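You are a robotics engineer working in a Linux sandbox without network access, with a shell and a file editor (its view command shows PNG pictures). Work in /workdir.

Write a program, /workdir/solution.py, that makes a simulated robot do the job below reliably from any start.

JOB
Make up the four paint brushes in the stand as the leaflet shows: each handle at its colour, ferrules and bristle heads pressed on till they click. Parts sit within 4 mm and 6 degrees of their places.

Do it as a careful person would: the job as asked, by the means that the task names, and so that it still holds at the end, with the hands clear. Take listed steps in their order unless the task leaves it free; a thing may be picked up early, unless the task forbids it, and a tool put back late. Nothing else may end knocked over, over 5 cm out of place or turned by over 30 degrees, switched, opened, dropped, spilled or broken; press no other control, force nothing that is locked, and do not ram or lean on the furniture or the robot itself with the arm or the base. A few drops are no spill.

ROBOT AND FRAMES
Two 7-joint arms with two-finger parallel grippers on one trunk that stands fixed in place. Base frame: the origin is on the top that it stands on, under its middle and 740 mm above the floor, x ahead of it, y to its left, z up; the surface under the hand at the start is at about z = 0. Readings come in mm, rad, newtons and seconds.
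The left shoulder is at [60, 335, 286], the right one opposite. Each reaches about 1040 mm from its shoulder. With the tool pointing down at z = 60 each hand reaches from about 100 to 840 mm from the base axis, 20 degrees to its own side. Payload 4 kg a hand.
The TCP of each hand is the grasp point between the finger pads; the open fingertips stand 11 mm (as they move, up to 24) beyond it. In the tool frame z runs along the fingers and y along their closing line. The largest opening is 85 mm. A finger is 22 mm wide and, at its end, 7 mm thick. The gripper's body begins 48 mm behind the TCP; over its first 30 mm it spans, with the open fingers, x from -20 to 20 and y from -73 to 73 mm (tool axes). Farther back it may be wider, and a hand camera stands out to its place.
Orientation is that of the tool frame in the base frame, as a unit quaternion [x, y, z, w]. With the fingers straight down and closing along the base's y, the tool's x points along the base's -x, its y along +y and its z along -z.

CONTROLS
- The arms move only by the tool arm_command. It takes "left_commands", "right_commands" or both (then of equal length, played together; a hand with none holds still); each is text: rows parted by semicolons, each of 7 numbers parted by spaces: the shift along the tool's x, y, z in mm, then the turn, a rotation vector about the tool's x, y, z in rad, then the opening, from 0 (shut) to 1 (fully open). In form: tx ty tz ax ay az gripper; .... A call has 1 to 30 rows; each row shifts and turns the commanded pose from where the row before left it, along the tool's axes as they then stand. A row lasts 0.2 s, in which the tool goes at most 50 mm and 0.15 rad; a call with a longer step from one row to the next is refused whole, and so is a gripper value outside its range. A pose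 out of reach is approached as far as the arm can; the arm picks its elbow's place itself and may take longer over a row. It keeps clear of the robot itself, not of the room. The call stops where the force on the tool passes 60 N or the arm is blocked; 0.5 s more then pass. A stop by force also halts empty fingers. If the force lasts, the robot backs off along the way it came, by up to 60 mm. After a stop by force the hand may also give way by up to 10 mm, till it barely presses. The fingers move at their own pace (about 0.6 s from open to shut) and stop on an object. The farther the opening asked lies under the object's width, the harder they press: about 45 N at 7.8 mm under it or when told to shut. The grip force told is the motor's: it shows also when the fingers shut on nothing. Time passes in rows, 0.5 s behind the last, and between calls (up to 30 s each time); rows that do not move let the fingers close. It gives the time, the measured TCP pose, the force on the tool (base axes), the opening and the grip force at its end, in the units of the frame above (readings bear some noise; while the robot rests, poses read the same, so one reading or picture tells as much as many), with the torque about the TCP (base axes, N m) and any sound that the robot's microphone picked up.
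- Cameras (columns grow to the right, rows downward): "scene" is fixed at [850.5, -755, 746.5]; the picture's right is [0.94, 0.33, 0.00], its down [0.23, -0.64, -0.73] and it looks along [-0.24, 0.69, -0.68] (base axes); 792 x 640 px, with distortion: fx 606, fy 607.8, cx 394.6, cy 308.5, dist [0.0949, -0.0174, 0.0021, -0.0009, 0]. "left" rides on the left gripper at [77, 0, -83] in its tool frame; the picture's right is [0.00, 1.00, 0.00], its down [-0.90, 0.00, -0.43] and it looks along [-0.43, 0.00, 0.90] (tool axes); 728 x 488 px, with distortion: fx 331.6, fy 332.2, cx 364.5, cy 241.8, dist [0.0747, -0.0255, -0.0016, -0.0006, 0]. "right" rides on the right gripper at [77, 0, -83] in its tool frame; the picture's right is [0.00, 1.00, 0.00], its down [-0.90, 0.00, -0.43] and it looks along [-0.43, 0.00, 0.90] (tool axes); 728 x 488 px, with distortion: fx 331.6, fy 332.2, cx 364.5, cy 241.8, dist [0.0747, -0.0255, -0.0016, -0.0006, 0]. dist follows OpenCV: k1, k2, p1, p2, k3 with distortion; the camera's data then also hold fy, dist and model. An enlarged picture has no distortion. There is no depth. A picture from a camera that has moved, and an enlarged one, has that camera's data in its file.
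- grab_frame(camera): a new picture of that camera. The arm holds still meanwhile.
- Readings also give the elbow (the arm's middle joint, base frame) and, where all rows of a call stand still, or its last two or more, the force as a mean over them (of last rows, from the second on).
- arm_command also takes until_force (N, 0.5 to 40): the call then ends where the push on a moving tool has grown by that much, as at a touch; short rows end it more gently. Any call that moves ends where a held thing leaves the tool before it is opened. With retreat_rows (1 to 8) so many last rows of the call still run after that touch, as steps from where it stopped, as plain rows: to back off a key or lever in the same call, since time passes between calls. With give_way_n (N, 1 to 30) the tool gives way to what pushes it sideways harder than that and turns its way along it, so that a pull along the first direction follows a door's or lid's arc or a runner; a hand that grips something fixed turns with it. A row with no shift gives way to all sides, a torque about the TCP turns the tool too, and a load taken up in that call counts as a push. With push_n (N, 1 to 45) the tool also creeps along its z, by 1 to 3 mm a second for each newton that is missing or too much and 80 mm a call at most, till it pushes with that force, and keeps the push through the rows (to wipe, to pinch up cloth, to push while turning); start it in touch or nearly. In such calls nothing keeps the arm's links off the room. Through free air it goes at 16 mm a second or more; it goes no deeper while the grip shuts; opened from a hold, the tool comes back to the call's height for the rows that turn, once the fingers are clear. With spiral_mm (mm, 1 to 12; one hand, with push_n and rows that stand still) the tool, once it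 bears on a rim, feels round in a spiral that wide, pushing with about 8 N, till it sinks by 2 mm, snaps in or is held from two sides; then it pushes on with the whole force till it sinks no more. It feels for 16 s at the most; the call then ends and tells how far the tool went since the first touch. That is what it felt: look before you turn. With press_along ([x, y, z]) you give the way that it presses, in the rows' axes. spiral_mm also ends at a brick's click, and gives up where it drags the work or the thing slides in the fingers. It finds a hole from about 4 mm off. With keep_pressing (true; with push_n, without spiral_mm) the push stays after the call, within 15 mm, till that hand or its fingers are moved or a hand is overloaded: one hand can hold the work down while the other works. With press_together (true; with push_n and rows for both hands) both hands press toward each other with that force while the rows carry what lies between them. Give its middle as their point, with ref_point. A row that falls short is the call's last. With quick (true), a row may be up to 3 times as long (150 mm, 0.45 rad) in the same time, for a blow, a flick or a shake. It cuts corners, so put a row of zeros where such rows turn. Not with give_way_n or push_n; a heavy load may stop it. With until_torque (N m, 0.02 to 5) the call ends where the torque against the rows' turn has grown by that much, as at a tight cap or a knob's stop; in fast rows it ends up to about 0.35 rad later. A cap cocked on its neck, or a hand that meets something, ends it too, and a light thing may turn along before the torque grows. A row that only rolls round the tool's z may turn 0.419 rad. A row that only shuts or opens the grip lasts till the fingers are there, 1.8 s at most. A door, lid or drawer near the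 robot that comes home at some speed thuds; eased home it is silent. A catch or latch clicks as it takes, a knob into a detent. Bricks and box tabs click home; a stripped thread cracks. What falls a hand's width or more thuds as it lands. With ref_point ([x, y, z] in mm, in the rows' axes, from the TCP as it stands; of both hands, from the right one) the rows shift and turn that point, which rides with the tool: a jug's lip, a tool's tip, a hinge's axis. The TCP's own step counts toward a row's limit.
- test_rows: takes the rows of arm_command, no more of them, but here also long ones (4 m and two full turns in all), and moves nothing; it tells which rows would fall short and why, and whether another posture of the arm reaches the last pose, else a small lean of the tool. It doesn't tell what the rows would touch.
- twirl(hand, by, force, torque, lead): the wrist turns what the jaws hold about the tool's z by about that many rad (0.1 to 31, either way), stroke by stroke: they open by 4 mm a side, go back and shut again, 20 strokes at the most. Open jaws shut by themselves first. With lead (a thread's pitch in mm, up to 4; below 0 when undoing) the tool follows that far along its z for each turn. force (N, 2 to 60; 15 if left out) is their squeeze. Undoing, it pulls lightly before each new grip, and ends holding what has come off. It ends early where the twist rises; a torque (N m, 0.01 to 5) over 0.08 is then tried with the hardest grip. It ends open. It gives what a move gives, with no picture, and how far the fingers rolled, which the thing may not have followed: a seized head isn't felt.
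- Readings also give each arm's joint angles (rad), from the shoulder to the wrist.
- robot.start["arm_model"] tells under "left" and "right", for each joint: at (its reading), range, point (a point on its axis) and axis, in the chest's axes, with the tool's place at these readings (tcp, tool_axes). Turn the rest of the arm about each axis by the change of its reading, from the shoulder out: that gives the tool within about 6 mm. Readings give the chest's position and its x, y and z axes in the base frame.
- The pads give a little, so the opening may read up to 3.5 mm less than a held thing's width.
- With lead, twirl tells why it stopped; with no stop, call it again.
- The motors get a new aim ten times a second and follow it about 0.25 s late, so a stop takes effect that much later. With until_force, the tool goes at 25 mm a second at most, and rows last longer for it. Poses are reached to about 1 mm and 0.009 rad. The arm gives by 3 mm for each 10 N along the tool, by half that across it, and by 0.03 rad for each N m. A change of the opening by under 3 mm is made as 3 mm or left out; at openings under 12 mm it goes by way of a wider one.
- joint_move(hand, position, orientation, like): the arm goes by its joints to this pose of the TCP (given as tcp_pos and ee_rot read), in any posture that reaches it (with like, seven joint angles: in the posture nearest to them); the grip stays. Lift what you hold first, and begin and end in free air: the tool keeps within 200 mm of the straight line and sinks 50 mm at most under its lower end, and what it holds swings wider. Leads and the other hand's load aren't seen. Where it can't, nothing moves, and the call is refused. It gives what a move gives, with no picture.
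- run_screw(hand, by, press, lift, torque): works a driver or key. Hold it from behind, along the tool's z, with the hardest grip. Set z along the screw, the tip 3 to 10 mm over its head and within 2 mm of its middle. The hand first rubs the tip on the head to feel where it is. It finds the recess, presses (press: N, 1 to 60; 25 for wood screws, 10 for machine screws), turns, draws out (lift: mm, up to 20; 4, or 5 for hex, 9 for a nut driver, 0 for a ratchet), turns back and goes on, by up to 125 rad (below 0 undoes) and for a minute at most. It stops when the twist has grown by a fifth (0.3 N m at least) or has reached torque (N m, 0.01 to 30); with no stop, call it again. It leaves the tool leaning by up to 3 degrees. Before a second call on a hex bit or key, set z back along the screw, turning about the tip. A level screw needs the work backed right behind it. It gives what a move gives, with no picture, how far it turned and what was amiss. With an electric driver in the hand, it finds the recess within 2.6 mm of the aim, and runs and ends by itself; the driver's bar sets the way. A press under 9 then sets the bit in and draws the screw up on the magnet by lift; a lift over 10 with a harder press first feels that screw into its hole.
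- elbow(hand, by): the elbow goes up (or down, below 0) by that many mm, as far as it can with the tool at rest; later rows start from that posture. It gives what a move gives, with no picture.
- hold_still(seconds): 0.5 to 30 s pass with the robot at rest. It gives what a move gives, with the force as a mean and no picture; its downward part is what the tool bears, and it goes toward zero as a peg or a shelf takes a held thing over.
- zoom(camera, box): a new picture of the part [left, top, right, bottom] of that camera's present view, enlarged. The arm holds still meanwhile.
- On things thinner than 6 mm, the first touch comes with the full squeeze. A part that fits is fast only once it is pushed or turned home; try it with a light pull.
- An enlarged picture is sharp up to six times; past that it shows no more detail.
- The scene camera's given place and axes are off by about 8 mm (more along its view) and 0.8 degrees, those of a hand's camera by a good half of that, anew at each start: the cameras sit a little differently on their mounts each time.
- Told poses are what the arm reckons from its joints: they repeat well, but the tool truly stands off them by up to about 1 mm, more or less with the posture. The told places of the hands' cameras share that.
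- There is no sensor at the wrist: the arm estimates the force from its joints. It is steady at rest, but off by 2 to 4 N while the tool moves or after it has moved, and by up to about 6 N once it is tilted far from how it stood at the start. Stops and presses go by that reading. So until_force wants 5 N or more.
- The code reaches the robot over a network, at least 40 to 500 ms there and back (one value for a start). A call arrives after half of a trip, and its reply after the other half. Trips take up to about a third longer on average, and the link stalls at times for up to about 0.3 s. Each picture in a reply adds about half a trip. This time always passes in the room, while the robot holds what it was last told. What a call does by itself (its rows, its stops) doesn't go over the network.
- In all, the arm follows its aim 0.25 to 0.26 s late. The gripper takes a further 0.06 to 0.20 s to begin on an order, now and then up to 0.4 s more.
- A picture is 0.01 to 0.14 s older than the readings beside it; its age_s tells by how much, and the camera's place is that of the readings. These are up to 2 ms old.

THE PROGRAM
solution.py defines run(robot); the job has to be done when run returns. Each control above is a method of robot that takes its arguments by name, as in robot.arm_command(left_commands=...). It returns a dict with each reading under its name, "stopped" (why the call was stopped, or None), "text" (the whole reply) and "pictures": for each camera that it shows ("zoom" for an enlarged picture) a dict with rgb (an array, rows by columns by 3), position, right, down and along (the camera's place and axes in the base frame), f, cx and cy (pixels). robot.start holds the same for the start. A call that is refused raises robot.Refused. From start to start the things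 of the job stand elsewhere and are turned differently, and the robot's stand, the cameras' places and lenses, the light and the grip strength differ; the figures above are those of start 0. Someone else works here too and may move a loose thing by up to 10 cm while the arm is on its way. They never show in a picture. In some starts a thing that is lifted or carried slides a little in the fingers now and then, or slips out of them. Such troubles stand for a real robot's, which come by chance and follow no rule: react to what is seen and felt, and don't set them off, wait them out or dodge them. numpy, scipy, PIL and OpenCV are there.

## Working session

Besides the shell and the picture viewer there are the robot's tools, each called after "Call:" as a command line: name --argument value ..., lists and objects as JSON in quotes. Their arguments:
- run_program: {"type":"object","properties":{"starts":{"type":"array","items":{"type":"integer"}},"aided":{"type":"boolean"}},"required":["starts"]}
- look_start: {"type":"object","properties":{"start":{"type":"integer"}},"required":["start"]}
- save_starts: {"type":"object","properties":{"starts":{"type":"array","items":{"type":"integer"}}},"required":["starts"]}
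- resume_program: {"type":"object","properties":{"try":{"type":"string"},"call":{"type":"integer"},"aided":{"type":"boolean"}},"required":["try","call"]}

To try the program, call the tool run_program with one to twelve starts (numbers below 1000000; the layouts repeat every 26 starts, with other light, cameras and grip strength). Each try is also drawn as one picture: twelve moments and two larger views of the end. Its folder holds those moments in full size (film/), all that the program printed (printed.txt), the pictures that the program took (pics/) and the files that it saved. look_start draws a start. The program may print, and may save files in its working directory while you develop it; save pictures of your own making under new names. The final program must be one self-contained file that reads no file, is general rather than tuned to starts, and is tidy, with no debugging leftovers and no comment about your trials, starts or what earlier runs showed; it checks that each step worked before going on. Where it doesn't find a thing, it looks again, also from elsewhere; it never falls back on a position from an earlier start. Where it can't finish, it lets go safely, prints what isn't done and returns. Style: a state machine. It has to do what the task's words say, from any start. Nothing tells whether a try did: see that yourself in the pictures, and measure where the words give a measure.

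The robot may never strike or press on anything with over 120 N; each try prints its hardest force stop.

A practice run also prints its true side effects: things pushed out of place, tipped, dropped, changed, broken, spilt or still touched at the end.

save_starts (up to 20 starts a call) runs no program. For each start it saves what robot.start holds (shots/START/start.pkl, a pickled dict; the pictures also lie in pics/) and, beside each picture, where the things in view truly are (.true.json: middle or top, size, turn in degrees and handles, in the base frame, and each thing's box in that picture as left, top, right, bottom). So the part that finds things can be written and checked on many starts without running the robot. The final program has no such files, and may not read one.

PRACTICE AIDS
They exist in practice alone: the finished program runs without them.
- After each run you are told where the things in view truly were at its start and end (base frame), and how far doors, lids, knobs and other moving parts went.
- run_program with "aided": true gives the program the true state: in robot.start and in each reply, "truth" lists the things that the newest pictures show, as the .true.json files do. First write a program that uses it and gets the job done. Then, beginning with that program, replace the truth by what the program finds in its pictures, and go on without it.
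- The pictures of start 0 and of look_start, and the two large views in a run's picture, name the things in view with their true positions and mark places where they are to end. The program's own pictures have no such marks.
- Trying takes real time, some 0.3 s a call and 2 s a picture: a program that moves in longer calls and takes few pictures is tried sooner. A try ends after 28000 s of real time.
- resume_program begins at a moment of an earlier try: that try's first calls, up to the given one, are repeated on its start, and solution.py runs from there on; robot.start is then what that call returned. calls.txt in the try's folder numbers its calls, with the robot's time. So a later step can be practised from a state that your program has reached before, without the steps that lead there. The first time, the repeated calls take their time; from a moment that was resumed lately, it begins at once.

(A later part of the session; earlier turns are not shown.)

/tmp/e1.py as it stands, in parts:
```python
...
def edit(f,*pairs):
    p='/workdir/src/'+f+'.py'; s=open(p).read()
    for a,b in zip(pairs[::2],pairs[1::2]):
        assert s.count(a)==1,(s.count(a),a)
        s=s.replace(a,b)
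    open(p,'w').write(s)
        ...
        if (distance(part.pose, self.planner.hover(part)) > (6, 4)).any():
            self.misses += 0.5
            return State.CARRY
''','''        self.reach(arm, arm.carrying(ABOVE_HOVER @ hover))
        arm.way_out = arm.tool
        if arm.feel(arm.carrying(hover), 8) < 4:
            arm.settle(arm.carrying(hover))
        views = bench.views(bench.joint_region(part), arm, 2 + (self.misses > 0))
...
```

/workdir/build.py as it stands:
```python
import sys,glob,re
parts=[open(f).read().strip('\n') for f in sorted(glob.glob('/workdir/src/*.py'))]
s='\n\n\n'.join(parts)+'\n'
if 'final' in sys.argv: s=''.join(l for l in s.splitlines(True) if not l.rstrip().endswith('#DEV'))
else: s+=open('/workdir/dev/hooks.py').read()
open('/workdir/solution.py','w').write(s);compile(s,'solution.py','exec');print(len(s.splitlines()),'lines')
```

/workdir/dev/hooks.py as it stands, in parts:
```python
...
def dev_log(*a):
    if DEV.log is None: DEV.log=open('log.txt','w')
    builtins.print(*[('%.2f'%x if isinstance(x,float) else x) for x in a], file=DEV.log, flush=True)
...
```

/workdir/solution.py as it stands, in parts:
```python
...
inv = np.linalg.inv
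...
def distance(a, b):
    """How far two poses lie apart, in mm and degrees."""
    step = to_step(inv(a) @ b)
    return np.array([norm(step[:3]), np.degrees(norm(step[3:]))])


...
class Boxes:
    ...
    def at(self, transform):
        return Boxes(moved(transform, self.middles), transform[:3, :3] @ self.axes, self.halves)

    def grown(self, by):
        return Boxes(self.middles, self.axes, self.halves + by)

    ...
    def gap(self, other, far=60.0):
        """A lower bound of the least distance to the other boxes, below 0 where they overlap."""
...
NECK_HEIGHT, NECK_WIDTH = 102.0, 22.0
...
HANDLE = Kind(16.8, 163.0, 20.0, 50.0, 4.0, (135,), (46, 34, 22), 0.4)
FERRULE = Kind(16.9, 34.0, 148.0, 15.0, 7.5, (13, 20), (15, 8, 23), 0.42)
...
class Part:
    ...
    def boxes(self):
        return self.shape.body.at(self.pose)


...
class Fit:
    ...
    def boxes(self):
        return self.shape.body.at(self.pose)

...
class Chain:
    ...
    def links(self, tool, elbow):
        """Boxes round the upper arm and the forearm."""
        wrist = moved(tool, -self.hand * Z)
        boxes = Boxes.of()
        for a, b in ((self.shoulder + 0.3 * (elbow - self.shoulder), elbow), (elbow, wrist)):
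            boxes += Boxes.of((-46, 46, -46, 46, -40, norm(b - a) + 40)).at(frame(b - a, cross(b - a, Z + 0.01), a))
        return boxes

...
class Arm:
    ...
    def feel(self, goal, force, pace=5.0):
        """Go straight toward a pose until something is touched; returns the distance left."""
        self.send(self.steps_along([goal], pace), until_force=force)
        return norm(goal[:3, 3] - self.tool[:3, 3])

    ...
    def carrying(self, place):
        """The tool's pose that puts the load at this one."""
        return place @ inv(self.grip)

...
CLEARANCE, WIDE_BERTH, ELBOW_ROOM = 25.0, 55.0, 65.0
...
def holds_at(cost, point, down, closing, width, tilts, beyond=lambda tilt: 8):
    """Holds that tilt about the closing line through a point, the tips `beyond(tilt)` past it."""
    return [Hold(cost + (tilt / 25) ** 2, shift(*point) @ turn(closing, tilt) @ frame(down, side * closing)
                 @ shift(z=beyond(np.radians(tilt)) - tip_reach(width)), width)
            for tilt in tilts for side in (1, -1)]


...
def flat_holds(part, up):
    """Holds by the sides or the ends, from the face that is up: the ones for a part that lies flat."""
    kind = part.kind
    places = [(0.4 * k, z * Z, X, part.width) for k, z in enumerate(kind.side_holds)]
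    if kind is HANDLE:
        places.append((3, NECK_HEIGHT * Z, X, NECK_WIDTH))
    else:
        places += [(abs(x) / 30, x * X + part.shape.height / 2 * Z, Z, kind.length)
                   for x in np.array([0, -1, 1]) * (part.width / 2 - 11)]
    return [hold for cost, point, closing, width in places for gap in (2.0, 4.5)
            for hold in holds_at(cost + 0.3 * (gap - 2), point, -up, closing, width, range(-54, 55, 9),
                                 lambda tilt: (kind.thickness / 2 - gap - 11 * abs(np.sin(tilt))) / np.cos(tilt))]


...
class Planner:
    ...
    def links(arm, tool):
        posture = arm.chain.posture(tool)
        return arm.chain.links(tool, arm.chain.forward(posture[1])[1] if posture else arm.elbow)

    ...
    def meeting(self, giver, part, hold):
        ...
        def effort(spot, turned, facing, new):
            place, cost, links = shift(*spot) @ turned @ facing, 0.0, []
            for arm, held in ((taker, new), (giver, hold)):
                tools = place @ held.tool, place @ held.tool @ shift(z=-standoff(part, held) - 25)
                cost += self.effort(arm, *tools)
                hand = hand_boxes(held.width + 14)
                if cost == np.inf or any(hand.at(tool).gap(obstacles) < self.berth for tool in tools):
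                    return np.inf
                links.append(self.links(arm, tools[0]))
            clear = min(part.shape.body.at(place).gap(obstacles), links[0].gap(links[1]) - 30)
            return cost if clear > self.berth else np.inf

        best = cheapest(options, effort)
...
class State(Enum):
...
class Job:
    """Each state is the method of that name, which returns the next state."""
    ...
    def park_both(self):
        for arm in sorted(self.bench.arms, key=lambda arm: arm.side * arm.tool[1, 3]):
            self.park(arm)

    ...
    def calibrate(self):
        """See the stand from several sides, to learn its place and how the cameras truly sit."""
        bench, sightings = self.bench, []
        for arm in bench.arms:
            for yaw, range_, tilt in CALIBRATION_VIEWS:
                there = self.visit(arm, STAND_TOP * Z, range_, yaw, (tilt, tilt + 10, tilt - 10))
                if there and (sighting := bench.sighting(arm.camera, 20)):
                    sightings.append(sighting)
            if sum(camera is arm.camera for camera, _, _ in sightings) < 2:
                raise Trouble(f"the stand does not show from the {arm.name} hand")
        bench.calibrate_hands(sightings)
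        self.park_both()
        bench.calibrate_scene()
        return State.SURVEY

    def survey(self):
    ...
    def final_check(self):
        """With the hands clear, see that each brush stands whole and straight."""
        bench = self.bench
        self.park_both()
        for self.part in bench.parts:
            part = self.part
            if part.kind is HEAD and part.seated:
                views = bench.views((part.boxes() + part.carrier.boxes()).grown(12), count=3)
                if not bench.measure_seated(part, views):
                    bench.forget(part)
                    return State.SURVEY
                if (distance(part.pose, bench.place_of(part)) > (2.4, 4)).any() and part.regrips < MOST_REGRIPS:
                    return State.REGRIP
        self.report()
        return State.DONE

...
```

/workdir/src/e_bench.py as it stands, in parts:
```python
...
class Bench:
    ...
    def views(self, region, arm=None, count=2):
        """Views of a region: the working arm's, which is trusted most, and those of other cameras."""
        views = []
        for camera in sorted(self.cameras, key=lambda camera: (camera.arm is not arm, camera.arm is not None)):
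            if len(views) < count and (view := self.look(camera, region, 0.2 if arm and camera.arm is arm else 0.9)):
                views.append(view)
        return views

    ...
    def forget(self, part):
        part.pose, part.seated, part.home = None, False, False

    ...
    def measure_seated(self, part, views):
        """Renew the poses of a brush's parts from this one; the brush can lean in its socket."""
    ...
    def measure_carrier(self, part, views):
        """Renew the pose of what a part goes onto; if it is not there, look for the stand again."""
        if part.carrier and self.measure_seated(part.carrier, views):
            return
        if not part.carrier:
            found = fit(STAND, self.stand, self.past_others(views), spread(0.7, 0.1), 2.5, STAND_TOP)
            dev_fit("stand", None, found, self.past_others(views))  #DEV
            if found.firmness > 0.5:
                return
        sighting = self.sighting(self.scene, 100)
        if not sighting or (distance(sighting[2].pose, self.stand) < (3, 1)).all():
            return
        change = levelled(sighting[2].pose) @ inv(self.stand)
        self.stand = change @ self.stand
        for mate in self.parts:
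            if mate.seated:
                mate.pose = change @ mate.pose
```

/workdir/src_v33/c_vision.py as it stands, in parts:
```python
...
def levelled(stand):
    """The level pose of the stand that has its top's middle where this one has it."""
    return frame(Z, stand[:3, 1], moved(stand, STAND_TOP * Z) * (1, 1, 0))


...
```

```bash
cd /workdir && grep -v "hardest press" runs/035_start1021/log.txt | sed -n 248,400p | cut -c1-170
```

```text
== LET_GO wide head right real 799 cpu 56 clock 816 call 482 rss 235
let go [0.4 0.3 5.2] [451.   51.3 232. ]
== VERIFY wide head right real 804 cpu 56 clock 821 call 485 rss 235
   fit 67 seated wide head merit 0.68 share 0.79 firm 0.67 col 0.57 seen 416 at [  0.2 -25.5 216.9] err [-0.5 -0.4 -1. ] tilt 0.2/0 
== CHOOSE wide head right real 805 cpu 56 clock 821 call 487 rss 235
== APPROACH medium head left real 805 cpu 56 clock 821 call 487 rss 235
   fit 68 track medium head merit 0.79 share 0.80 firm 0.63 col 0.94 seen 403 at [149.7 276.6  43. ] err [ 0.5 -0.5 -0.7] tilt 0.3/0 
== PICK medium head left real 812 cpu 56 clock 831 call 493 rss 235
   > l the left upper arm leant on something, up to 29 N
!!! PICK: the left arm was stopped: stopped in row 2 (left hand): the arm was blocked (upper arm on something outside); the commanded pose is now the measured one
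== RECOVER medium head left real 819 cpu 56 clock 841 call 498 rss 235
== CHOOSE medium head left real 822 cpu 56 clock 842 call 503 rss 235
== APPROACH narrow head left real 822 cpu 56 clock 842 call 503 rss 235
   fit 69 track narrow head merit 0.79 share 0.80 firm 0.61 col 0.96 seen 222 at [149.7 344.3  43. ] err [-0.   0.1 -0.7] tilt 0.3/0 
== PICK narrow head left real 825 cpu 56 clock 848 call 506 rss 235
== CARRY narrow head left real 830 cpu 56 clock 857 call 510 rss 235
== ALIGN narrow head left real 830 cpu 56 clock 857 call 510 rss 235
!!! ALIGN: the narrow head slipped out of the left hand
== RECOVER narrow head left real 835 cpu 57 clock 862 call 512 rss 235
   fit 70 found narrow head merit 0.73 share 0.79 firm 0.60 col 0.92 seen 128 at [ 95.4 303.7  15.2] err [0.  1.3 0.5] tilt 90.0/90 
== CHOOSE narrow head left real 838 cpu 58 clock 864 call 517 rss 235
== APPROACH medium head right real 840 cpu 60 clock 864 call 517 rss 235
   fit 71 track medium head merit 0.79 share 0.81 firm 0.63 col 0.93 seen 412 at [149.7 277.2  43.1] err [ 0.5  0.1 -0.7] tilt 0.3/0 
== PICK medium head right real 855 cpu 60 clock 893 call 523 rss 235
== CARRY medium head right real 860 cpu 60 clock 902 call 528 rss 235
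== ALIGN medium head right real 860 cpu 60 clock 902 call 528 rss 235
   fit 72 grip medium head merit 0.66 share 0.80 firm 0.69 col 0.49 seen 355 at [-23.6  61.3 250.9] err [-0.1  0.1  1. ] tilt 0.7/0 
   fit 73 seated medium ferrule merit 0.76 share 0.71 firm 0.63 col 0.94 seen 202 at [ -0.2  59.4 184.8] err [-0.7 -0.3 -0.1] tilt 0.3/0 g6.3
== INSERT medium head right real 872 cpu 60 clock 911 call 534 rss 235
insert 6.38 [0.  0.5 1.1]
== PRESS medium head right real 881 cpu 60 clock 918 call 539 rss 235
press 16 [-1.5  0.2 15.3] False [ 0.5  0.7 -0.8] [ 0.1  0.8 -0.1]
press 26 [-1.9 -1.3 25.8] True [ 0.7  0.7 -5.5] [-0.4 -0.2  0. ]
eased [0.  1.2 5.2] [ 0.5 -0.8 -5.7]
== LET_GO medium head right real 890 cpu 60 clock 924 call 542 rss 235
let go [1.4 0.4 4.9] [509.3 109.1 229.8]
== VERIFY medium head right real 894 cpu 60 clock 928 call 545 rss 235
   fit 74 seated medium head merit 0.66 share 0.79 firm 0.66 col 0.53 seen 373 at [  0.1  60.  217.2] err [ 0.2 -0.4 -0.7] tilt 0.2/0 
== CHOOSE medium head right real 895 cpu 61 clock 928 call 547 rss 235
== APPROACH narrow head left real 896 cpu 61 clock 928 call 547 rss 235
   fit 75 track narrow head merit 0.81 share 0.83 firm 0.63 col 0.96 seen 323 at [ 95.1 302.8  15.4] err [-0.3  0.4  0.6] tilt 90.0/90 
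== PICK narrow head left real 910 cpu 61 clock 955 call 553 rss 235
== CARRY narrow head left real 916 cpu 61 clock 963 call 557 rss 235
== HAND_OVER narrow head left real 916 cpu 61 clock 963 call 557 rss 235
== SET_DOWN narrow head left real 927 cpu 73 clock 963 call 557 rss 235
== CHOOSE narrow head left real 964 cpu 74 clock 1001 call 563 rss 235
== APPROACH narrow head right real 964 cpu 74 clock 1001 call 563 rss 235
   fit 76 track narrow head merit 0.78 share 0.76 firm 0.59 col 0.98 seen 268 at [92.8 -0.1 15.4] err [-0.4  0.2  0.5] tilt 89.9/90 
== PICK narrow head right real 984 cpu 75 clock 1039 call 569 rss 235
!!! PICK: the right hand shut to 0 mm on the narrow head, not 24
== RECOVER narrow head right real 987 cpu 75 clock 1044 call 572 rss 235
   fit 77 found narrow head merit 0.83 share 0.87 firm 0.64 col 0.97 seen 218 at [134.8 -88.2  15.3] err [-0.3  0.4  0.3] tilt 90.0/90 
== CHOOSE narrow head right real 991 cpu 75 clock 1047 call 578 rss 235
== APPROACH narrow head right real 993 cpu 78 clock 1047 call 578 rss 235
   fit 78 track narrow head merit 0.72 share 0.79 firm 0.57 col 0.79 seen 326 at [134.9 -87.6  15.4] err [-0.2  1.   0.5] tilt 90.1/90 
== PICK narrow head right real 1000 cpu 78 clock 1059 call 583 rss 235
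== CARRY narrow head right real 1005 cpu 78 clock 1065 call 587 rss 235
== HAND_OVER narrow head right real 1005 cpu 78 clock 1065 call 587 rss 235
== SET_DOWN narrow head right real 1015 cpu 88 clock 1065 call 587 rss 235
== CHOOSE narrow head right real 1079 cpu 118 clock 1103 call 593 rss 235
== APPROACH narrow head left real 1081 cpu 120 clock 1103 call 593 rss 235
   fit 79 track narrow head merit 0.82 share 0.84 firm 0.65 col 0.98 seen 379 at [129.8 -50.9  15.4] err [-0.2  0.2  0.5] tilt 90.0/90 
== PICK narrow head left real 1097 cpu 120 clock 1133 call 599 rss 235
== CARRY narrow head left real 1103 cpu 121 clock 1141 call 603 rss 235
== HAND_OVER narrow head left real 1103 cpu 121 clock 1141 call 603 rss 235
== SET_DOWN narrow head left real 1114 cpu 132 clock 1141 call 603 rss 235
== CHOOSE narrow head left real 1169 cpu 152 clock 1179 call 609 rss 235
== APPROACH narrow head right real 1172 cpu 156 clock 1179 call 609 rss 235
   fit 80 track narrow head merit 0.63 share 0.79 firm 0.60 col 0.48 seen 353 at [130.4 -49.6  15.4] err [-0.4  0.8  0.5] tilt 90.1/90 
== PICK narrow head right real 1190 cpu 156 clock 1213 call 615 rss 235
== CARRY narrow head right real 1194 cpu 156 clock 1219 call 619 rss 235
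== HAND_OVER narrow head right real 1194 cpu 156 clock 1219 call 619 rss 235
== SET_DOWN narrow head right real 1206 cpu 168 clock 1219 call 619 rss 235
== CHOOSE narrow head right real 1331 cpu 260 clock 1256 call 625 rss 235
== APPROACH narrow head left real 1335 cpu 264 clock 1256 call 625 rss 235
   fit 81 track narrow head merit 0.82 share 0.84 firm 0.65 col 0.98 seen 379 at [130.5 -50.5  15.4] err [-1.   0.5  0.5] tilt 90.0/90 
== PICK narrow head left real 1351 cpu 265 clock 1289 call 631 rss 235
== CARRY narrow head left real 1355 cpu 265 clock 1297 call 635 rss 235
== HAND_OVER narrow head left real 1355 cpu 265 clock 1297 call 635 rss 235
== SET_DOWN narrow head left real 1366 cpu 275 clock 1297 call 635 rss 235
== CHOOSE narrow head left real 1461 cpu 337 clock 1335 call 641 rss 235
== APPROACH narrow head right real 1464 cpu 341 clock 1335 call 641 rss 235
   fit 82 track narrow head merit 0.76 share 0.73 firm 0.59 col 0.96 seen 335 at [130.9 -49.1  15.4] err [-0.6  0.5  0.5] tilt 89.9/90 
== PICK narrow head right real 1484 cpu 342 clock 1374 call 649 rss 235
== CARRY narrow head right real 1489 cpu 342 clock 1382 call 655 rss 235
== HAND_OVER narrow head right real 1489 cpu 342 clock 1382 call 655 rss 235
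== SET_DOWN narrow head right real 1499 cpu 352 clock 1382 call 655 rss 235
== CHOOSE narrow head right real 1637 cpu 457 clock 1419 call 661 rss 235
== APPROACH narrow head right real 1641 cpu 461 clock 1419 call 661 rss 235
   fit 83 track narrow head merit 0.68 share 0.80 firm 0.65 col 0.59 seen 355 at [130.6 -49.5  15.4] err [-0.2  0.8  0.5] tilt 89.9/90 
== PICK narrow head right real 1645 cpu 461 clock 1426 call 665 rss 235
== CARRY narrow head right real 1649 cpu 461 clock 1432 call 669 rss 235
== HAND_OVER narrow head right real 1649 cpu 461 clock 1432 call 669 rss 235
== SET_DOWN narrow head right real 1660 cpu 472 clock 1432 call 669 rss 235
== CHOOSE narrow head right real 1829 cpu 608 clock 1470 call 675 rss 235
== APPROACH narrow head left real 1833 cpu 611 clock 1470 call 675 rss 235
   fit 84 track narrow head merit 0.80 share 0.83 firm 0.60 col 0.98 seen 253 at [ 92.1 -50.4  15.4] err [-0.5  0.1  0.5] tilt 90.0/90 
== PICK narrow head left real 1852 cpu 612 clock 1508 call 683 rss 235
== CARRY narrow head left real 1858 cpu 612 clock 1515 call 687 rss 235
== HAND_OVER narrow head left real 1858 cpu 612 clock 1515 call 687 rss 235
== SET_DOWN narrow head left real 1869 cpu 623 clock 1515 call 687 rss 235
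== CHOOSE narrow head left real 2009 cpu 732 clock 1554 call 693 rss 235
== APPROACH narrow head right real 2012 cpu 736 clock 1554 call 693 rss 235
   fit 85 track narrow head merit 0.77 share 0.75 firm 0.57 col 0.98 seen 287 at [ 92.4 -50.   15.4] err [-0.2  0.4  0.5] tilt 89.9/90 
== PICK narrow head right real 2031 cpu 736 clock 1593 call 701 rss 235
== CARRY narrow head right real 2035 cpu 736 clock 1599 call 705 rss 235
== HAND_OVER narrow head right real 2035 cpu 736 clock 1599 call 705 rss 235
== SET_DOWN narrow head right real 2045 cpu 746 clock 1599 call 705 rss 235
== CHOOSE narrow head right real 2223 cpu 892 clock 1637 call 711 rss 235
== APPROACH narrow head left real 2226 cpu 895 clock 1637 call 711 rss 235
   fit 86 track narrow head merit 0.78 share 0.78 firm 0.58 col 0.98 seen 314 at [91.9 -0.8 15.4] err [-0.5  0.2  0.5] tilt 89.9/90 
== PICK narrow head left real 2245 cpu 896 clock 1673 call 717 rss 235
== CARRY narrow head left real 2251 cpu 896 clock 1682 call 723 rss 235
== HAND_OVER narrow head left real 2251 cpu 896 clock 1682 call 723 rss 235
== SET_DOWN narrow head left real 2263 cpu 908 clock 1682 call 723 rss 235
== CHOOSE narrow head left real 2525 cpu 1136 clock 1720 call 729 rss 235
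== APPROACH narrow head right real 2529 cpu 1140 clock 1720 call 729 rss 235
   fit 87 track narrow head merit 0.78 share 0.78 firm 0.68 col 0.88 seen 419 at [92.2 -0.4 15.5] err [0.4 1.3 0.6] tilt 90.1/90 
== PICK narrow head right real 2548 cpu 1141 clock 1757 call 735 rss 235
!!! PICK: the right hand shut to 0 mm on the narrow head, not 67
== RECOVER narrow head right real 2551 cpu 1141 clock 1761 call 738 rss 235
   fit 88 found narrow head merit 0.79 share 0.82 firm 0.69 col 0.86 seen 427 at [73.8 28.8 15.3] err [-0.2  1.5  0.4] tilt 90.1/90 
== CHOOSE narrow head right real 2557 cpu 1141 clock 1765 call 744 rss 235
== APPROACH narrow head left real 2560 cpu 1145 clock 1765 call 744 rss 235
   fit 89 track narrow head merit 0.60 share 0.79 firm 0.57 col 0.44 seen 428 at [73.9 28.4 15.4] err [-0.2  1.1  0.5] tilt 90.0/90 
== PICK narrow head left real 2576 cpu 1145 clock 1798 call 749 rss 235
== CARRY narrow head left real 2582 cpu 1145 clock 1806 call 753 rss 235
== HAND_OVER narrow head left real 2582 cpu 1145 clock 1806 call 753 rss 235
== SET_DOWN narrow head left real 2582 cpu 1145 clock 1806 call 753 rss 235
   fit 90 track narrow head merit 0.55 share 0.82 firm 0.63 col 0.20 seen 396 at [ 91.6 -49.   15.2] err [-0.3  0.8  0.3] tilt 90.0/90 
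== CHOOSE narrow head left real 2911 cpu 1438 clock 1847 call 759 rss 235
== APPROACH narrow head left real 2914 cpu 1442 clock 1847 call 759 rss 235
   elbow 27.72 [-31.9 -54.8  23. ] [0.2 0. ]
   fit 91 track narrow head merit 0.80 share 0.81 firm 0.62 col 0.98 seen 318 at [ 91.7 -48.8  15.5] err [-0.1  1.   0.5] tilt 90.0/90 
== PICK narrow head left real 2922 cpu 1443 clock 1859 call 765 rss 235
== CARRY narrow head left real 2929 cpu 1443 clock 1868 call 770 rss 235
== HAND_OVER narrow head left real 2929 cpu 1443 clock 1868 call 770 rss 235
== SET_DOWN narrow head left real 2940 cpu 1454 clock 1868 call 770 rss 235
== CHOOSE narrow head left real 3254 cpu 1733 clock 1906 call 776 rss 235
== APPROACH narrow head right real 3258 cpu 1736 clock 1906 call 776 rss 235
   elbow 13.73 [-5.1 28.9 10.2] [0.3 0.2]
   fit 92 track narrow head merit 0.80 share 0.78 firm 0.63 col 0.98 seen 446 at [ 92.7 -49.6  15.3] err [0.1 0.8 0.4] tilt 89.9/90 
== PICK narrow head right real 3282 cpu 1737 clock 1951 call 787 rss 235
!!! PICK: the right hand shut to 0 mm on the narrow head, not 67
== RECOVER narrow head right real 3287 cpu 1737 clock 1958 call 792 rss 235
   fit 93 found narrow head merit 0.83 share 0.83 firm 0.68 col 0.98 seen 456 at [ 72.8 -18.8  15.3] err [0.1 0.5 0.4] tilt 90.0/90 
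== CHOOSE narrow head right real 3292 cpu 1737 clock 1962 call 798 rss 235
== APPROACH narrow head right real 3295 cpu 1740 clock 1962 call 798 rss 235
   fit 94 track narrow head merit 0.78 share 0.83 firm 0.66 col 0.86 seen 340 at [ 73.  -18.7  15.3] err [0.3 0.7 0.4] tilt 90.1/90 
== PICK narrow head right real 3303 cpu 1740 clock 1974 call 804 rss 235
!!! PICK: the right hand shut to 0 mm on the narrow head, not 67
== RECOVER narrow head right real 3307 cpu 1740 clock 1981 call 809 rss 235
   fit 95 found narrow head merit 0.80 share 0.85 firm 0.69 col 0.87 seen 398 at [ 61.7 -48.9  15.3] err [-0.5  0.9  0.4] tilt 89.9/90 
```

```bash
cd /workdir && grep -n "def gap" -A26 src/a_geometry*; head -20 /tmp/e1.py; ls src; grep -n "berth" src/*
```

```text
140:    def gap(self, other, far=60.0):
141-        """A lower bound of the least distance to the other boxes, below 0 where they overlap."""
142-        apart = other.middles[None] - self.middles[:, None]
143-        reach = norm(self.halves, axis=1)[:, None] + norm(other.halves, axis=1)
144-        i, j = np.nonzero(norm(apart, axis=2) - reach < far)
145-        if not len(i):
146-            return far
147-        a, b = self.axes[i], other.axes[j]
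148-        rows_a, rows_b = a.transpose(0, 2, 1), b.transpose(0, 2, 1)
149-        across = cross(rows_a[:, :, None], rows_b[:, None]).reshape(-1, 9, 3)
150-        across = np.where(norm(across, axis=2, keepdims=True) > 1e-3, unit(across), rows_a[:, :1])
151-        ways = np.concatenate([rows_a, rows_b, across], axis=1)
152-        gaps = (np.abs(ways @ apart[i, j][..., None]) - np.abs(ways @ a) @ self.halves[i][..., None]
153-                - np.abs(ways @ b) @ other.halves[j][..., None])
154-        return min(far, gaps.max(axis=1).min())
155-
156-    def hide(self, points, eye):
157-        """Which of the points cannot be seen from the eye."""
158-        start = np.einsum("pbi,bij->pbj", points[:, None] - self.middles, self.axes)
159-        ray = np.einsum("pi,bij->pbj", eye - points, self.axes) + 1e-9
160-        first, second = (-self.halves - start) / ray, (self.halves - start) / ray
161-        enter, leave = np.minimum(first, second).max(2), np.maximum(first, second).min(2)
162-        return ((np.maximum(enter, 0) < leave) & (leave < 1)).any(1)
163-
164-
import sys; sys.path.insert(0,'/workdir')
def edit(f,*pairs):
    p='/workdir/src/'+f+'.py'; s=open(p).read()
    for a,b in zip(pairs[::2],pairs[1::2]):
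        assert s.count(a)==1,(s.count(a),a)
        s=s.replace(a,b)
    open(p,'w').write(s)
edit('d_arm',
'''FULL_OPENING = 85.0
''','''FULL_OPENING, LONGEST_SLIDE = 85.0, 37.0
''',
'''way_out leads back to free air from a tight spot.
''','''way_out leads back to free air from a tight spot.
    It is wary after it has bumped into something.
''',
'self.parked = self.clicked = False','self.parked = self.clicked = self.wary = False',
'''        """Go through free air by way of these poses."""
        reply = self.send(self.steps_along(poses, pace) + [np.zeros(6)])
        if reply["stopped"]:
''','''        """Go through free air by way of these poses; if wary, slowly and no farther than to a touch."""
a_geometry.py
b_shapes.py
c_vision.py
d_arm.py
e_bench.py
f_planner.py
g_machine.py
src/f_planner.py:199:    berth is the room that a hand with a load keeps round it.
src/f_planner.py:204:        self.berth = 18.0
src/f_planner.py:326:                if cost == np.inf or any(hand.at(tool).gap(obstacles) < self.berth for tool in tools):
src/f_planner.py:330:            return cost if clear > self.berth else np.inf
src/f_planner.py:433:        berth = self.berth - 1 if arm.load else max(self.berth, CLEARANCE)
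src/f_planner.py:434:        rounds = (berth, 0.2, usual_ways()), (10, 0.2, usual_ways()), (10, 0.04, escapes(arm, goal))
src/g_machine.py:64:                    self.planner.berth = WIDE_BERTH
```

```bash
cd /workdir && grep -v "hardest press" runs/035_start1031/log.txt | grep -B10 -A6 "did not get to" | cut -c1-190
```

```text
   fit 72 track wide head merit 0.78 share 0.78 firm 0.62 col 0.94 seen 441 at [149.4 192.2  43. ] err [ 0.2 -0.  -1.8] tilt 0.3/0 
== PICK wide head left real 905 cpu 138 clock 887 call 457 rss 259
!!! test swing wide head 40.74 10.80
== CARRY wide head left real 914 cpu 138 clock 903 call 465 rss 259
== ALIGN wide head left real 914 cpu 138 clock 903 call 465 rss 259
   fit 73 grip wide head merit 0.33 share 0.43 firm 0.34 col 0.21 seen 362 at [-24.  -24.1 285.8] err [-5.9  3.9 39.7] tilt 3.7/40 
!!! The wide head does not show where the left hand took it.
   fit 74 seated wide ferrule merit 0.51 share 0.60 firm 0.27 col 0.66 seen 300 at [  0.6 -25.3 185.1] err [ 0.5 -0.5 -0.1] tilt 0.4/0 g2.5
== CARRY wide head left real 926 cpu 140 clock 911 call 470 rss 259
== ALIGN wide head left real 926 cpu 140 clock 911 call 470 rss 259
!!! ALIGN: the left hand did not get to its place
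== RECOVER wide head left real 930 cpu 140 clock 915 call 473 rss 259
== CARRY wide head left real 932 cpu 140 clock 916 call 475 rss 259
== ALIGN wide head left real 932 cpu 140 clock 916 call 475 rss 259
!!! ALIGN: the left hand did not get to its place
== RECOVER wide head left real 937 cpu 140 clock 920 call 478 rss 259
== CARRY wide head left real 939 cpu 140 clock 921 call 480 rss 259
== SET_DOWN wide head left real 939 cpu 140 clock 921 call 480 rss 259
   fit 75 track wide head merit 0.47 share 0.46 firm 0.41 col 0.53 seen 469 at [ 85.6 103.   43. ] err [-0.2 26.1 -1.5] tilt 0.1/0 
   fit 76 track medium head merit 0.34 share 0.36 firm 0.31 col 0.36 seen 409 at [87.7 26.  33.8] err [-31.5   7.   12.3] tilt 89.8/91 
   fit 77 found wide head merit 0.77 share 0.74 firm 0.67 col 0.89 seen 496 at [85.5 76.6 43. ] err [-0.4 -0.2 -1.5] tilt 0.2/0 
```

```bash
cd /workdir && awk '$1>=463 && $1<=482' runs/035_start1031/trace.txt | cut -c1-200; sed -n 463,480p runs/035_start1031/calls.txt | tr '\n' ';'
```

```text
463 l [633.4 213.3 153.4] z [-0.02, -0.65, -0.76] F [0.1 0.4 0.4] w 10.8 q [-0.48, 0.98, -0.7, 1.26, -0.16, 1.08, 1.69]
464 l [633.9 175.4 168.5] z [-0.01, 0.0, -1.0] F [-0.1 -0.1 -0.6] w 10.8 q [0.12, 0.82, -0.32, 1.1, 0.24, 1.26, 1.15]
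465 l [633.9 175.8 203.2] z [-0.01, 0.0, -1.0] F [-0.6 -0.2 -1.7] w 10.8 q [0.12, 0.79, -0.32, 1.04, 0.23, 1.35, 1.16]
466 l [460.1 -40.2 301. ] z [0.02, -0.0, -1.0] F [1.9 0.8 5.1] w 10.8 q [0.57, 0.6, -0.36, 1.08, 0.22, 1.48, 0.68]
467 l [459.  -40.6 300.5] z [0.0, 0.0, -1.0] F [-1.  -0.3  0.2] w 10.8 q [0.56, 0.61, -0.37, 1.06, 0.21, 1.5, 0.69]
470 l [460.5 -39.9 301.5] z [0.01, -0.01, -1.0] F [-0.9 -0.7 -0.7] w 10.8 q [0.56, 0.61, -0.37, 1.07, 0.21, 1.49, 0.68]
471 l [459.1 -41.  300.3] z [0.01, -0.0, -1.0] F [-1.  -0.8  6.3] w 10.8 q [0.56, 0.61, -0.37, 1.08, 0.21, 1.49, 0.69]
472 l [458.9 -41.2 300.2] z [0.01, -0.0, -1.0] F [-1.8 -1.  11.5] w 10.8 q [0.57, 0.61, -0.37, 1.07, 0.21, 1.49, 0.69]
473 l [459.5 -41.1 300.2] z [0.0, -0.0, -1.0] F [-1.1  0.  18.1] w 10.8 q [0.56, 0.61, -0.37, 1.07, 0.21, 1.49, 0.7]
474 r [ 503.6 -360.3  386.1] z [-0.01, 0.33, -0.94] F [-1.1  0.1  1. ] w 85.1 q [-0.13, 0.37, 0.26, 1.2, -0.41, 1.71, -1.16]
475 l [459.6 -41.1 300.1] z [0.0, -0.0, -1.0] F [-1.2  0.  18.2] w 10.8 q [0.56, 0.61, -0.37, 1.07, 0.21, 1.49, 0.7]
476 l [458.9 -41.  299.6] z [0.01, -0.0, -1.0] F [-4.  -0.8 23.8] w 10.8 q [0.56, 0.61, -0.37, 1.08, 0.21, 1.48, 0.69]
477 l [459.5 -40.1 299.3] z [0.0, 0.0, -1.0] F [-4.1  0.2 28.8] w 10.8 q [0.56, 0.61, -0.37, 1.07, 0.21, 1.5, 0.69]
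478 l [459.2 -40.3 299. ] z [0.0, -0.0, -1.0] F [-4.7  0.7 32.7] w 10.8 q [0.56, 0.61, -0.37, 1.07, 0.21, 1.49, 0.69]
479 r [ 503.5 -360.2  386.3] z [-0.01, 0.33, -0.94] F [-1.2  0.1  1.1] w 85.1 q [-0.13, 0.37, 0.26, 1.2, -0.41, 1.71, -1.16]
480 l [459.3 -40.6 298.6] z [0.0, -0.0, -1.0] F [-4.5  0.3 32.1] w 10.8 q [0.56, 0.61, -0.37, 1.08, 0.21, 1.49, 0.69]
481 l [566.9  91.8  84.8] z [-0.04, 0.03, -1.0] F [-1.   0.   3.7] w 10.4 q [0.28, 0.87, -0.3, 1.31, 0.27, 1.06, 0.94]
482 l [575.2  83.4 108.8] z [-0.0, 0.0, -1.0] F [-0.2  0.  -0.7] w 10.4 q [0.45, 0.8, 0.01, 1.31, -0.01, 1.03, 1.14]
463 899.4 s arm_command;464 901.7 s arm_command;465 903.2 s arm_command;466 908.4 s arm_command;467 909.8 s arm_command;468 909.9 s zoom;469 910.3 s zoom;470 911.9 s arm_command;471 913.2 s arm_command;472 914.4 s arm_command;473 915.5 s arm_command;474 916.7 s hold_still;475 917.8 s arm_command;476 918.9 s arm_command;477 920.0 s arm_command;478 921.2 s hold_still;479 939.1 s arm_command;480 940.8 s joint_move;
```

```bash
cd /workdir && cp -r src src_v35 && head -7 /tmp/e1.py > /tmp/e9.py && cat >> /tmp/e9.py <<'EOF'
edit('f_planner',
'''            clear = min(part.shape.body.at(place).gap(obstacles), links[0].gap(links[1]) - 30)
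            return cost if clear > self.berth else np.inf
''','''            clear = part.shape.body.at(place).gap(obstacles) > self.berth and links[0].gap(links[1]) > 48
            return cost if clear else np.inf
''',
'''    places = [(0.4 * k, z * Z, X, part.width) for k, z in enumerate(kind.side_holds)]
    if kind is HANDLE:
        places.append((3, NECK_HEIGHT * Z, X, NECK_WIDTH))
    else:
        places += [(abs(x) / 30, x * X + part.shape.height / 2 * Z, Z, kind.length)
                   for x in np.array([0, -1, 1]) * (part.width / 2 - 11)]
    return [hold for cost, point, closing, width in places for gap in (2.0, 4.5)
            for hold in holds_at(cost + 0.3 * (gap - 2), point, -up, closing, width, range(-54, 55, 9),
''','''    places = [(0.4 * k, z * Z, X, part.width, 54) for k, z in enumerate(kind.side_holds)]
    if kind is HANDLE:
        places.append((3, NECK_HEIGHT * Z, X, NECK_WIDTH, 54))
    else:
        places += [(abs(x) / 30, x * X + part.shape.height / 2 * Z, Z, kind.length, 54 if kind is FERRULE else 18)
                   for x in np.array([0, -1, 1]) * (part.width / 2 - 11)]
    return [hold for cost, point, closing, width, slant in places for gap in (2.0, 4.5)
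            for hold in holds_at(cost + 0.3 * (gap - 2), point, -up, closing, width, range(-slant, slant + 1, 9),
''')
edit('e_bench',
'''            if found.firmness > 0.5:
                return
        sighting = self.sighting(self.scene, 100)
        if not sighting or (distance(sighting[2].pose, self.stand) < (3, 1)).all():
            return
''','''            if found.firmness > 0.5:
                return
        self.follow_stand()

    def follow_stand(self):
        """See whether the stand has been moved; if so, its brushes went with it."""
        sighting = self.sighting(self.scene, 100)
        if not sighting or (distance(sighting[2].pose, self.stand) < (3, 1)).all():
            return False
''',
'''                mate.pose = change @ mate.pose
''','''                mate.pose = change @ mate.pose
        return True
''')
edit('g_machine',
'''        if arm.feel(arm.carrying(hover), 8) < 4:
''','''        if free := arm.feel(arm.carrying(hover), 8) < 4:
''',
'''            self.misses += 0.5
''','''            self.misses += 0.5 if shown or free else 3
''',
'''            self.park_both()
            if not bench.measure_seated(part, bench.views(part.boxes().grown(14), count=3)):
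''','''            self.park_both()
            bench.follow_stand()
            if not bench.measure_seated(part, bench.views(part.boxes().grown(14), count=3)):
''',
'''                if not bench.measure_seated(part, views):
                    bench.forget(part)
''','''                if not bench.measure_seated(part, views):
                    if bench.follow_stand():
                        return State.FINAL_CHECK
                    bench.forget(part)
''')
EOF
python /tmp/e9.py && tail -5 src/e_bench.py && cat >> dev/hooks.py <<'EOF'
BERTH=0
if BERTH:
    _choose=Job.choose
    def choose(self):
        self.planner.berth=WIDE_BERTH
        return _choose(self)
    Job.choose=choose
EOF
python build.py && sed -i 's/^BERTH=0/BERTH=1/; s/^DROPS=0/DROPS=0.2/' solution.py && python -c "import solution"
```

```text
        self.stand = change @ self.stand
        for mate in self.parts:
            if mate.seated:
                mate.pose = change @ mate.pose
        return True
2535 lines
```

```bash
cd /workdir && cat >> dev/hooks.py <<'EOF'
SIGHT=0
if SIGHT:
    _verify=Job.verify;_fc=Job.final_check
    def _sight(self):
        b=self.bench;s=b.sighting(b.scene,100)
        dev_log('!!! sight',s and distance(s[2].pose,b.stand),s and (inv(b.stand)@levelled(s[2].pose))[:3,3],s and distance(levelled(s[2].pose),b.stand))
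    def verify(self):
        if sum(p.seated for p in self.bench.parts)%4==1: _sight(self)
        return _verify(self)
    def final_check(self):
        self.park_both();_sight(self);return _fc(self)
    Job.verify=verify;Job.final_check=final_check
EOF
python build.py && sed -i 's/^BERTH=0/BERTH=1/; s/^DROPS=0/DROPS=0.15/; s/^SIGHT=0/SIGHT=1/' solution.py && python -c "import solution" && grep -n "def sight_stand" -A40 src/c_vision.py; grep -n "def levelled" -A10 src/*.py
```

```text
2547 lines
400:def sight_stand(view):
401-    """The stand's fit in one view, or None."""
402-    guesses = coarse_poses(STAND, STAND.rests[0], copy.copy(view), lambda points: norm(points, axis=1) < 1100, 3)
403-    fits = [fit(STAND, guess, [view], spread(8, 1), 12, STAND_TOP) for _, guess in guesses]
404-    fits = [found for found in fits if found.outline > 0.55 and found.colour > 0.4 and found.seen > 400]
405-    return max(fits, key=lambda found: found.matched, default=None)
406-
407-
408-def sight_leaflet(view, board):
409-    """The fit of the leaflet behind the board, or None."""
410-    def behind(points):
411-        return (np.abs(moved(inv(board), points)[:, :2] - (-200, 0)) < (90, 250)).all(1)
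412-
413-    guesses = coarse_poses(LEAFLET, replace(LEAFLET.rests[0], pose=board), view, behind, 4)
414-    fits = [fit(LEAFLET, guess, [view], spread((8, 8, 1), (0.2, 0.5, 2)), 14) for _, guess in guesses]
415-    fits = [found for found in fits if found.merit > SURE_MERIT and found.seen > 600]
416-    return max(fits, key=lambda found: found.matched, default=None)
417-
418-
419-def levelled(stand):
420-    """The level pose of the stand that has its top's middle where this one has it."""
421-    return frame(Z, stand[:3, 1], moved(stand, STAND_TOP * Z) * (1, 1, 0))
422-
423-
424-def solve_mounts(sightings, guess):
425-    """The stand's pose and each camera's true pose in its told frame, from (camera, view, fit) sightings."""
426-    cameras = list(dict.fromkeys(camera for camera, _, _ in sightings))
427-    top = shift(z=STAND_TOP)
428-    arm_error = np.diag(spread(0.35, 0.06) ** 2)
429-    whiteners = [np.linalg.cholesky(inv(found.covariance + arm_error)).T for _, _, found in sightings]
430-
431-    def unpack(numbers):
432-        stand, *errors = map(from_step, numbers.reshape(-1, 6))
433-        return guess @ stand, dict(zip(cameras, errors))
434-
435-    def residuals(numbers):
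436-        stand, errors = unpack(numbers)
437-        misses = [whitener @ to_step(inv(stand @ top) @ view.pose @ errors[camera] @ inv(view.pose) @ found.pose @ top)
438-                  for whitener, (camera, view, found) in zip(whiteners, sightings)]
439-        slack = np.r_[spread((50, 50, 0.7), (0.06, 0.06, 10)), np.tile(spread(5, 0.4), len(cameras))]
440-        return np.concatenate([numbers / slack, *misses])
src/c_vision.py:419:def levelled(stand):
src/c_vision.py-420-    """The level pose of the stand that has its top's middle where this one has it."""
src/c_vision.py-421-    return frame(Z, stand[:3, 1], moved(stand, STAND_TOP * Z) * (1, 1, 0))
src/c_vision.py-422-
src/c_vision.py-423-
src/c_vision.py-424-def solve_mounts(sightings, guess):
src/c_vision.py-425-    """The stand's pose and each camera's true pose in its told frame, from (camera, view, fit) sightings."""
src/c_vision.py-426-    cameras = list(dict.fromkeys(camera for camera, _, _ in sightings))
src/c_vision.py-427-    top = shift(z=STAND_TOP)
src/c_vision.py-428-    arm_error = np.diag(spread(0.35, 0.06) ** 2)
src/c_vision.py-429-    whiteners = [np.linalg.cholesky(inv(found.covariance + arm_error)).T for _, _, found in sightings]
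```

Call:
run_program --starts '[1021,1080,1085,1090]' --aided true

```text
start 1021: the program ran to its end; ended at 1594 s after 813 calls; force stops 0; side effects: none; picture: runs/036_start1021/film.png
truly, at the start (base frame, mm): blue brush handle middle [217.0, -181.0, 17.0], turned 45.0 degrees; orange brush handle middle [291.0, -107.0, 17.0], turned 45.0 degrees; yellow brush handle middle [652.0, 253.0, 17.0], turned 45.0 degrees; red brush handle middle [715.0, 317.0, 17.0], turned 45.0 degrees; double tin ferrule middle [373.0, -289.0, 18.0], turned -75.0 degrees; twin bristle head middle [610.0, -3.0, 44.0], turned 45.0 degrees; twin bristle head middle [694.0, -3.0, 15.0], turned 121.0 degrees; wide tin ferrule middle [413.0, -195.0, 18.0], turned 110.0 degrees; wide bristle head middle [713.0, 101.0, 44.0], turned 45.0 degrees; medium tin ferrule middle [449.0, -127.0, 18.0], turned 22.0 degrees; medium bristle head middle [774.0, 162.0, 44.0], turned 45.0 degrees; narrow tin ferrule middle [578.0, -93.0, 18.0], turned -135.0 degrees; narrow bristle head middle [822.0, 209.0, 44.0], turned 45.0 degrees; brush leaflet middle [243.0, 232.0, 133.0], turned 54.0 degrees; brush stand middle [472.0, 72.0, 40.0], turned 45.0 degrees; brush job board middle [508.0, 37.0, 9.0], turned 45.0 degrees
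truly, at the end (base frame, mm): blue brush handle middle [384.0, -16.0, 102.0], turned -135.0 degrees; orange brush handle middle [303.0, -79.0, 17.0], turned 44.0 degrees; yellow brush handle middle [515.0, 114.0, 102.0], turned -135.0 degrees; red brush handle middle [562.0, 162.0, 102.0], turned -135.0 degrees; double tin ferrule middle [384.0, -16.0, 185.0], turned 45.0 degrees; twin bristle head middle [398.0, -2.0, 218.0], turned 45.0 degrees; twin bristle head middle [370.0, -29.0, 218.0], turned 45.0 degrees; wide tin ferrule middle [413.0, -195.0, 18.0], turned 110.0 degrees; wide bristle head middle [714.0, 101.0, 44.0], turned 45.0 degrees; medium tin ferrule middle [515.0, 115.0, 185.0], turned -135.0 degrees; medium bristle head middle [515.0, 115.0, 218.0], turned 45.0 degrees; narrow tin ferrule middle [562.0, 162.0, 185.0], turned 45.0 degrees; narrow bristle head middle [791.0, 178.0, 21.0], turned 137.0 degrees; brush leaflet middle [243.0, 232.0, 133.0], turned 54.0 degrees; brush stand middle [472.0, 72.0, 40.0], turned 45.0 degrees
PICK: the left hand met something 12 mm short of the orange handle
HAND_OVER: the red handle slipped out of the left hand
HAND_OVER: the medium ferrule slipped out of the right hand
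HAND_OVER: the double ferrule slipped out of the right hand
ALIGN: the medium ferrule slipped out of the left hand
PICK: the narrow head slipped out of the left hand
Not home: orange handle, wide ferrule, wide head, narrow head

start 1080: the program ran to its end; ended at 1455 s after 636 calls; force stops 0; side effects: none; picture: runs/036_start1080/film.png
truly, at the start (base frame, mm): blue brush handle middle [217.0, -181.0, 17.0], turned 45.0 degrees; orange brush handle middle [291.0, -107.0, 17.0], turned 45.0 degrees; yellow brush handle middle [652.0, 253.0, 17.0], turned 45.0 degrees; red brush handle middle [715.0, 317.0, 17.0], turned 45.0 degrees; double tin ferrule middle [317.0, -343.0, 18.0], turned -43.0 degrees; twin bristle head middle [585.0, 8.0, 44.0], turned 53.0 degrees; twin bristle head middle [658.0, -11.0, 15.0], turned -41.0 degrees; wide tin ferrule middle [407.0, -221.0, 18.0], turned 12.0 degrees; wide bristle head middle [713.0, 101.0, 44.0], turned 45.0 degrees; medium tin ferrule middle [449.0, -103.0, 18.0], turned -142.0 degrees; medium bristle head middle [774.0, 162.0, 44.0], turned 45.0 degrees; narrow tin ferrule middle [561.0, -50.0, 18.0], turned 84.0 degrees; narrow bristle head middle [822.0, 209.0, 44.0], turned 45.0 degrees; brush leaflet middle [340.0, 287.0, 133.0], turned 42.0 degrees; brush stand middle [472.0, 72.0, 40.0], turned 45.0 degrees; brush job board middle [508.0, 37.0, 9.0], turned 45.0 degrees
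truly, at the end (base frame, mm): blue brush handle middle [351.0, 29.0, 39.0], turned -150.0 degrees; orange brush handle middle [454.0, 54.0, 102.0], turned -135.0 degrees; yellow brush handle middle [515.0, 114.0, 102.0], turned -135.0 degrees; red brush handle middle [563.0, 162.0, 102.0], turned -135.0 degrees; double tin ferrule middle [317.0, -343.0, 18.0], turned -43.0 degrees; twin bristle head middle [586.0, 8.0, 44.0], turned 53.0 degrees; twin bristle head middle [658.0, -11.0, 15.0], turned -41.0 degrees; wide tin ferrule middle [454.0, 54.0, 185.0], turned -135.0 degrees; wide bristle head middle [454.0, 54.0, 218.0], turned 45.0 degrees; medium tin ferrule middle [515.0, 114.0, 185.0], turned 45.0 degrees; medium bristle head middle [515.0, 114.0, 218.0], turned 45.0 degrees; narrow tin ferrule middle [563.0, 162.0, 185.0], turned 46.0 degrees; narrow bristle head middle [563.0, 162.0, 218.0], turned 45.0 degrees; brush leaflet middle [340.0, 287.0, 133.0], turned 42.0 degrees; brush stand middle [473.0, 72.0, 40.0], turned 45.0 degrees
HAND_OVER: the orange handle slipped out of the left hand
ALIGN: the blue handle slipped out of the right hand
HAND_OVER: the wide ferrule slipped out of the right hand
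ALIGN: the narrow ferrule slipped out of the left hand
PICK: the narrow ferrule slipped out of the left hand
Not home: blue handle, double ferrule, first twin head, second twin head

start 1085: the program ran to its end; ended at 1651 s after 726 calls; force stops 0; side effects: none; picture: runs/036_start1085/film.png
truly, at the start (base frame, mm): blue brush handle middle [712.0, -243.0, 17.0], turned 135.0 degrees; orange brush handle middle [637.0, -169.0, 17.0], turned 135.0 degrees; yellow brush handle middle [277.0, 192.0, 17.0], turned 135.0 degrees; red brush handle middle [213.0, 256.0, 17.0], turned 135.0 degrees; double tin ferrule middle [855.0, -186.0, 18.0], turned -22.0 degrees; twin bristle head middle [526.0, 189.0, 44.0], turned -45.0 degrees; twin bristle head middle [515.0, 240.0, 15.0], turned 50.0 degrees; wide tin ferrule middle [757.0, -64.0, 18.0], turned 79.0 degrees; wide bristle head middle [429.0, 254.0, 44.0], turned 135.0 degrees; medium tin ferrule middle [664.0, -28.0, 18.0], turned 56.0 degrees; medium bristle head middle [368.0, 315.0, 44.0], turned 135.0 degrees; narrow tin ferrule middle [655.0, 40.0, 18.0], turned -91.0 degrees; narrow bristle head middle [321.0, 362.0, 44.0], turned 135.0 degrees; brush leaflet middle [274.0, -167.0, 133.0], turned 133.0 degrees
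truly, at the end (base frame, mm): blue brush handle middle [547.0, -76.0, 102.0], turned -45.0 degrees; orange brush handle middle [476.0, -5.0, 102.0], turned -44.0 degrees; yellow brush handle middle [416.0, 55.0, 102.0], turned -45.0 degrees; red brush handle middle [368.0, 103.0, 102.0], turned -45.0 degrees; double tin ferrule middle [547.0, -76.0, 185.0], turned 135.0 degrees; twin bristle head middle [533.0, -62.0, 218.0], turned -45.0 degrees; twin bristle head middle [560.0, -89.0, 218.0], turned 135.0 degrees; wide tin ferrule middle [476.0, -5.0, 185.0], turned 136.0 degrees; wide bristle head middle [476.0, -5.0, 218.0], turned 136.0 degrees; medium tin ferrule middle [416.0, 55.0, 185.0], turned 135.0 degrees; medium bristle head middle [416.0, 55.0, 218.0], turned 135.0 degrees; narrow tin ferrule middle [368.0, 103.0, 185.0], turned 135.0 degrees; narrow bristle head middle [368.0, 103.0, 218.0], turned 135.0 degrees; brush leaflet middle [274.0, -167.0, 133.0], turned 133.0 degrees
HAND_OVER: the orange handle slipped out of the right hand
ALIGN: the wide ferrule slipped out of the left hand
ALIGN: the wide head slipped out of the left hand
ALIGN: the medium head slipped out of the left hand
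All four brushes are made up.

start 1090: the program ran to its end; ended at 1487 s after 708 calls; force stops 0; side effects: none; picture: runs/036_start1090/film.png
truly, at the start (base frame, mm): blue brush handle middle [482.0, -375.0, 17.0], turned 90.0 degrees; orange brush handle middle [482.0, -270.0, 17.0], turned 90.0 degrees; yellow brush handle middle [482.0, 240.0, 17.0], turned 90.0 degrees; red brush handle middle [482.0, 330.0, 17.0], turned 90.0 degrees; double tin ferrule middle [663.0, -381.0, 18.0], turned 70.0 degrees; twin bristle head middle [676.0, 73.0, 15.0], turned 4.0 degrees; twin bristle head middle [572.0, 116.0, 15.0], turned -52.0 degrees; wide tin ferrule middle [631.0, -293.0, 18.0], turned -86.0 degrees; wide bristle head middle [633.0, 176.0, 44.0], turned 90.0 degrees; medium tin ferrule middle [645.0, -197.0, 18.0], turned 89.0 degrees; medium bristle head middle [633.0, 262.0, 44.0], turned 90.0 degrees; narrow tin ferrule middle [673.0, -131.0, 18.0], turned -53.0 degrees; narrow bristle head middle [633.0, 329.0, 44.0], turned 90.0 degrees; brush leaflet middle [201.0, 38.0, 133.0], turned 88.0 degrees; brush stand middle [483.0, -15.0, 40.0], turned 90.0 degrees; brush job board middle [533.0, -15.0, 9.0], turned 90.0 degrees
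truly, at the end (base frame, mm): blue brush handle middle [483.0, -140.0, 102.0], turned -90.0 degrees; orange brush handle middle [483.0, -40.0, 102.0], turned -90.0 degrees; yellow brush handle middle [483.0, 45.0, 102.0], turned -90.0 degrees; red brush handle middle [483.0, 112.0, 102.0], turned -90.0 degrees; double tin ferrule middle [483.0, -140.0, 185.0], turned 90.0 degrees; twin bristle head middle [483.0, -160.0, 218.0], turned 90.0 degrees; twin bristle head middle [483.0, -121.0, 218.0], turned 90.0 degrees; wide tin ferrule middle [483.0, -40.0, 185.0], turned 90.0 degrees; wide bristle head middle [483.0, -40.0, 218.0], turned -90.0 degrees; medium tin ferrule middle [483.0, 45.0, 185.0], turned 90.0 degrees; medium bristle head middle [483.0, 45.0, 218.0], turned 90.0 degrees; narrow tin ferrule middle [483.0, 112.0, 185.0], turned 90.0 degrees; narrow bristle head middle [483.0, 112.0, 218.0], turned 90.0 degrees; brush leaflet middle [201.0, 38.0, 133.0], turned 88.0 degrees
ALIGN: the orange handle slipped out of the left hand
ALIGN: the red handle slipped out of the right hand
HAND_OVER: the red handle slipped out of the left hand
PICK: the orange handle slipped out of the right hand
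HAND_OVER: the medium ferrule slipped out of the right hand
ALIGN: the wide head slipped out of the left hand
All four brushes are made up.
```

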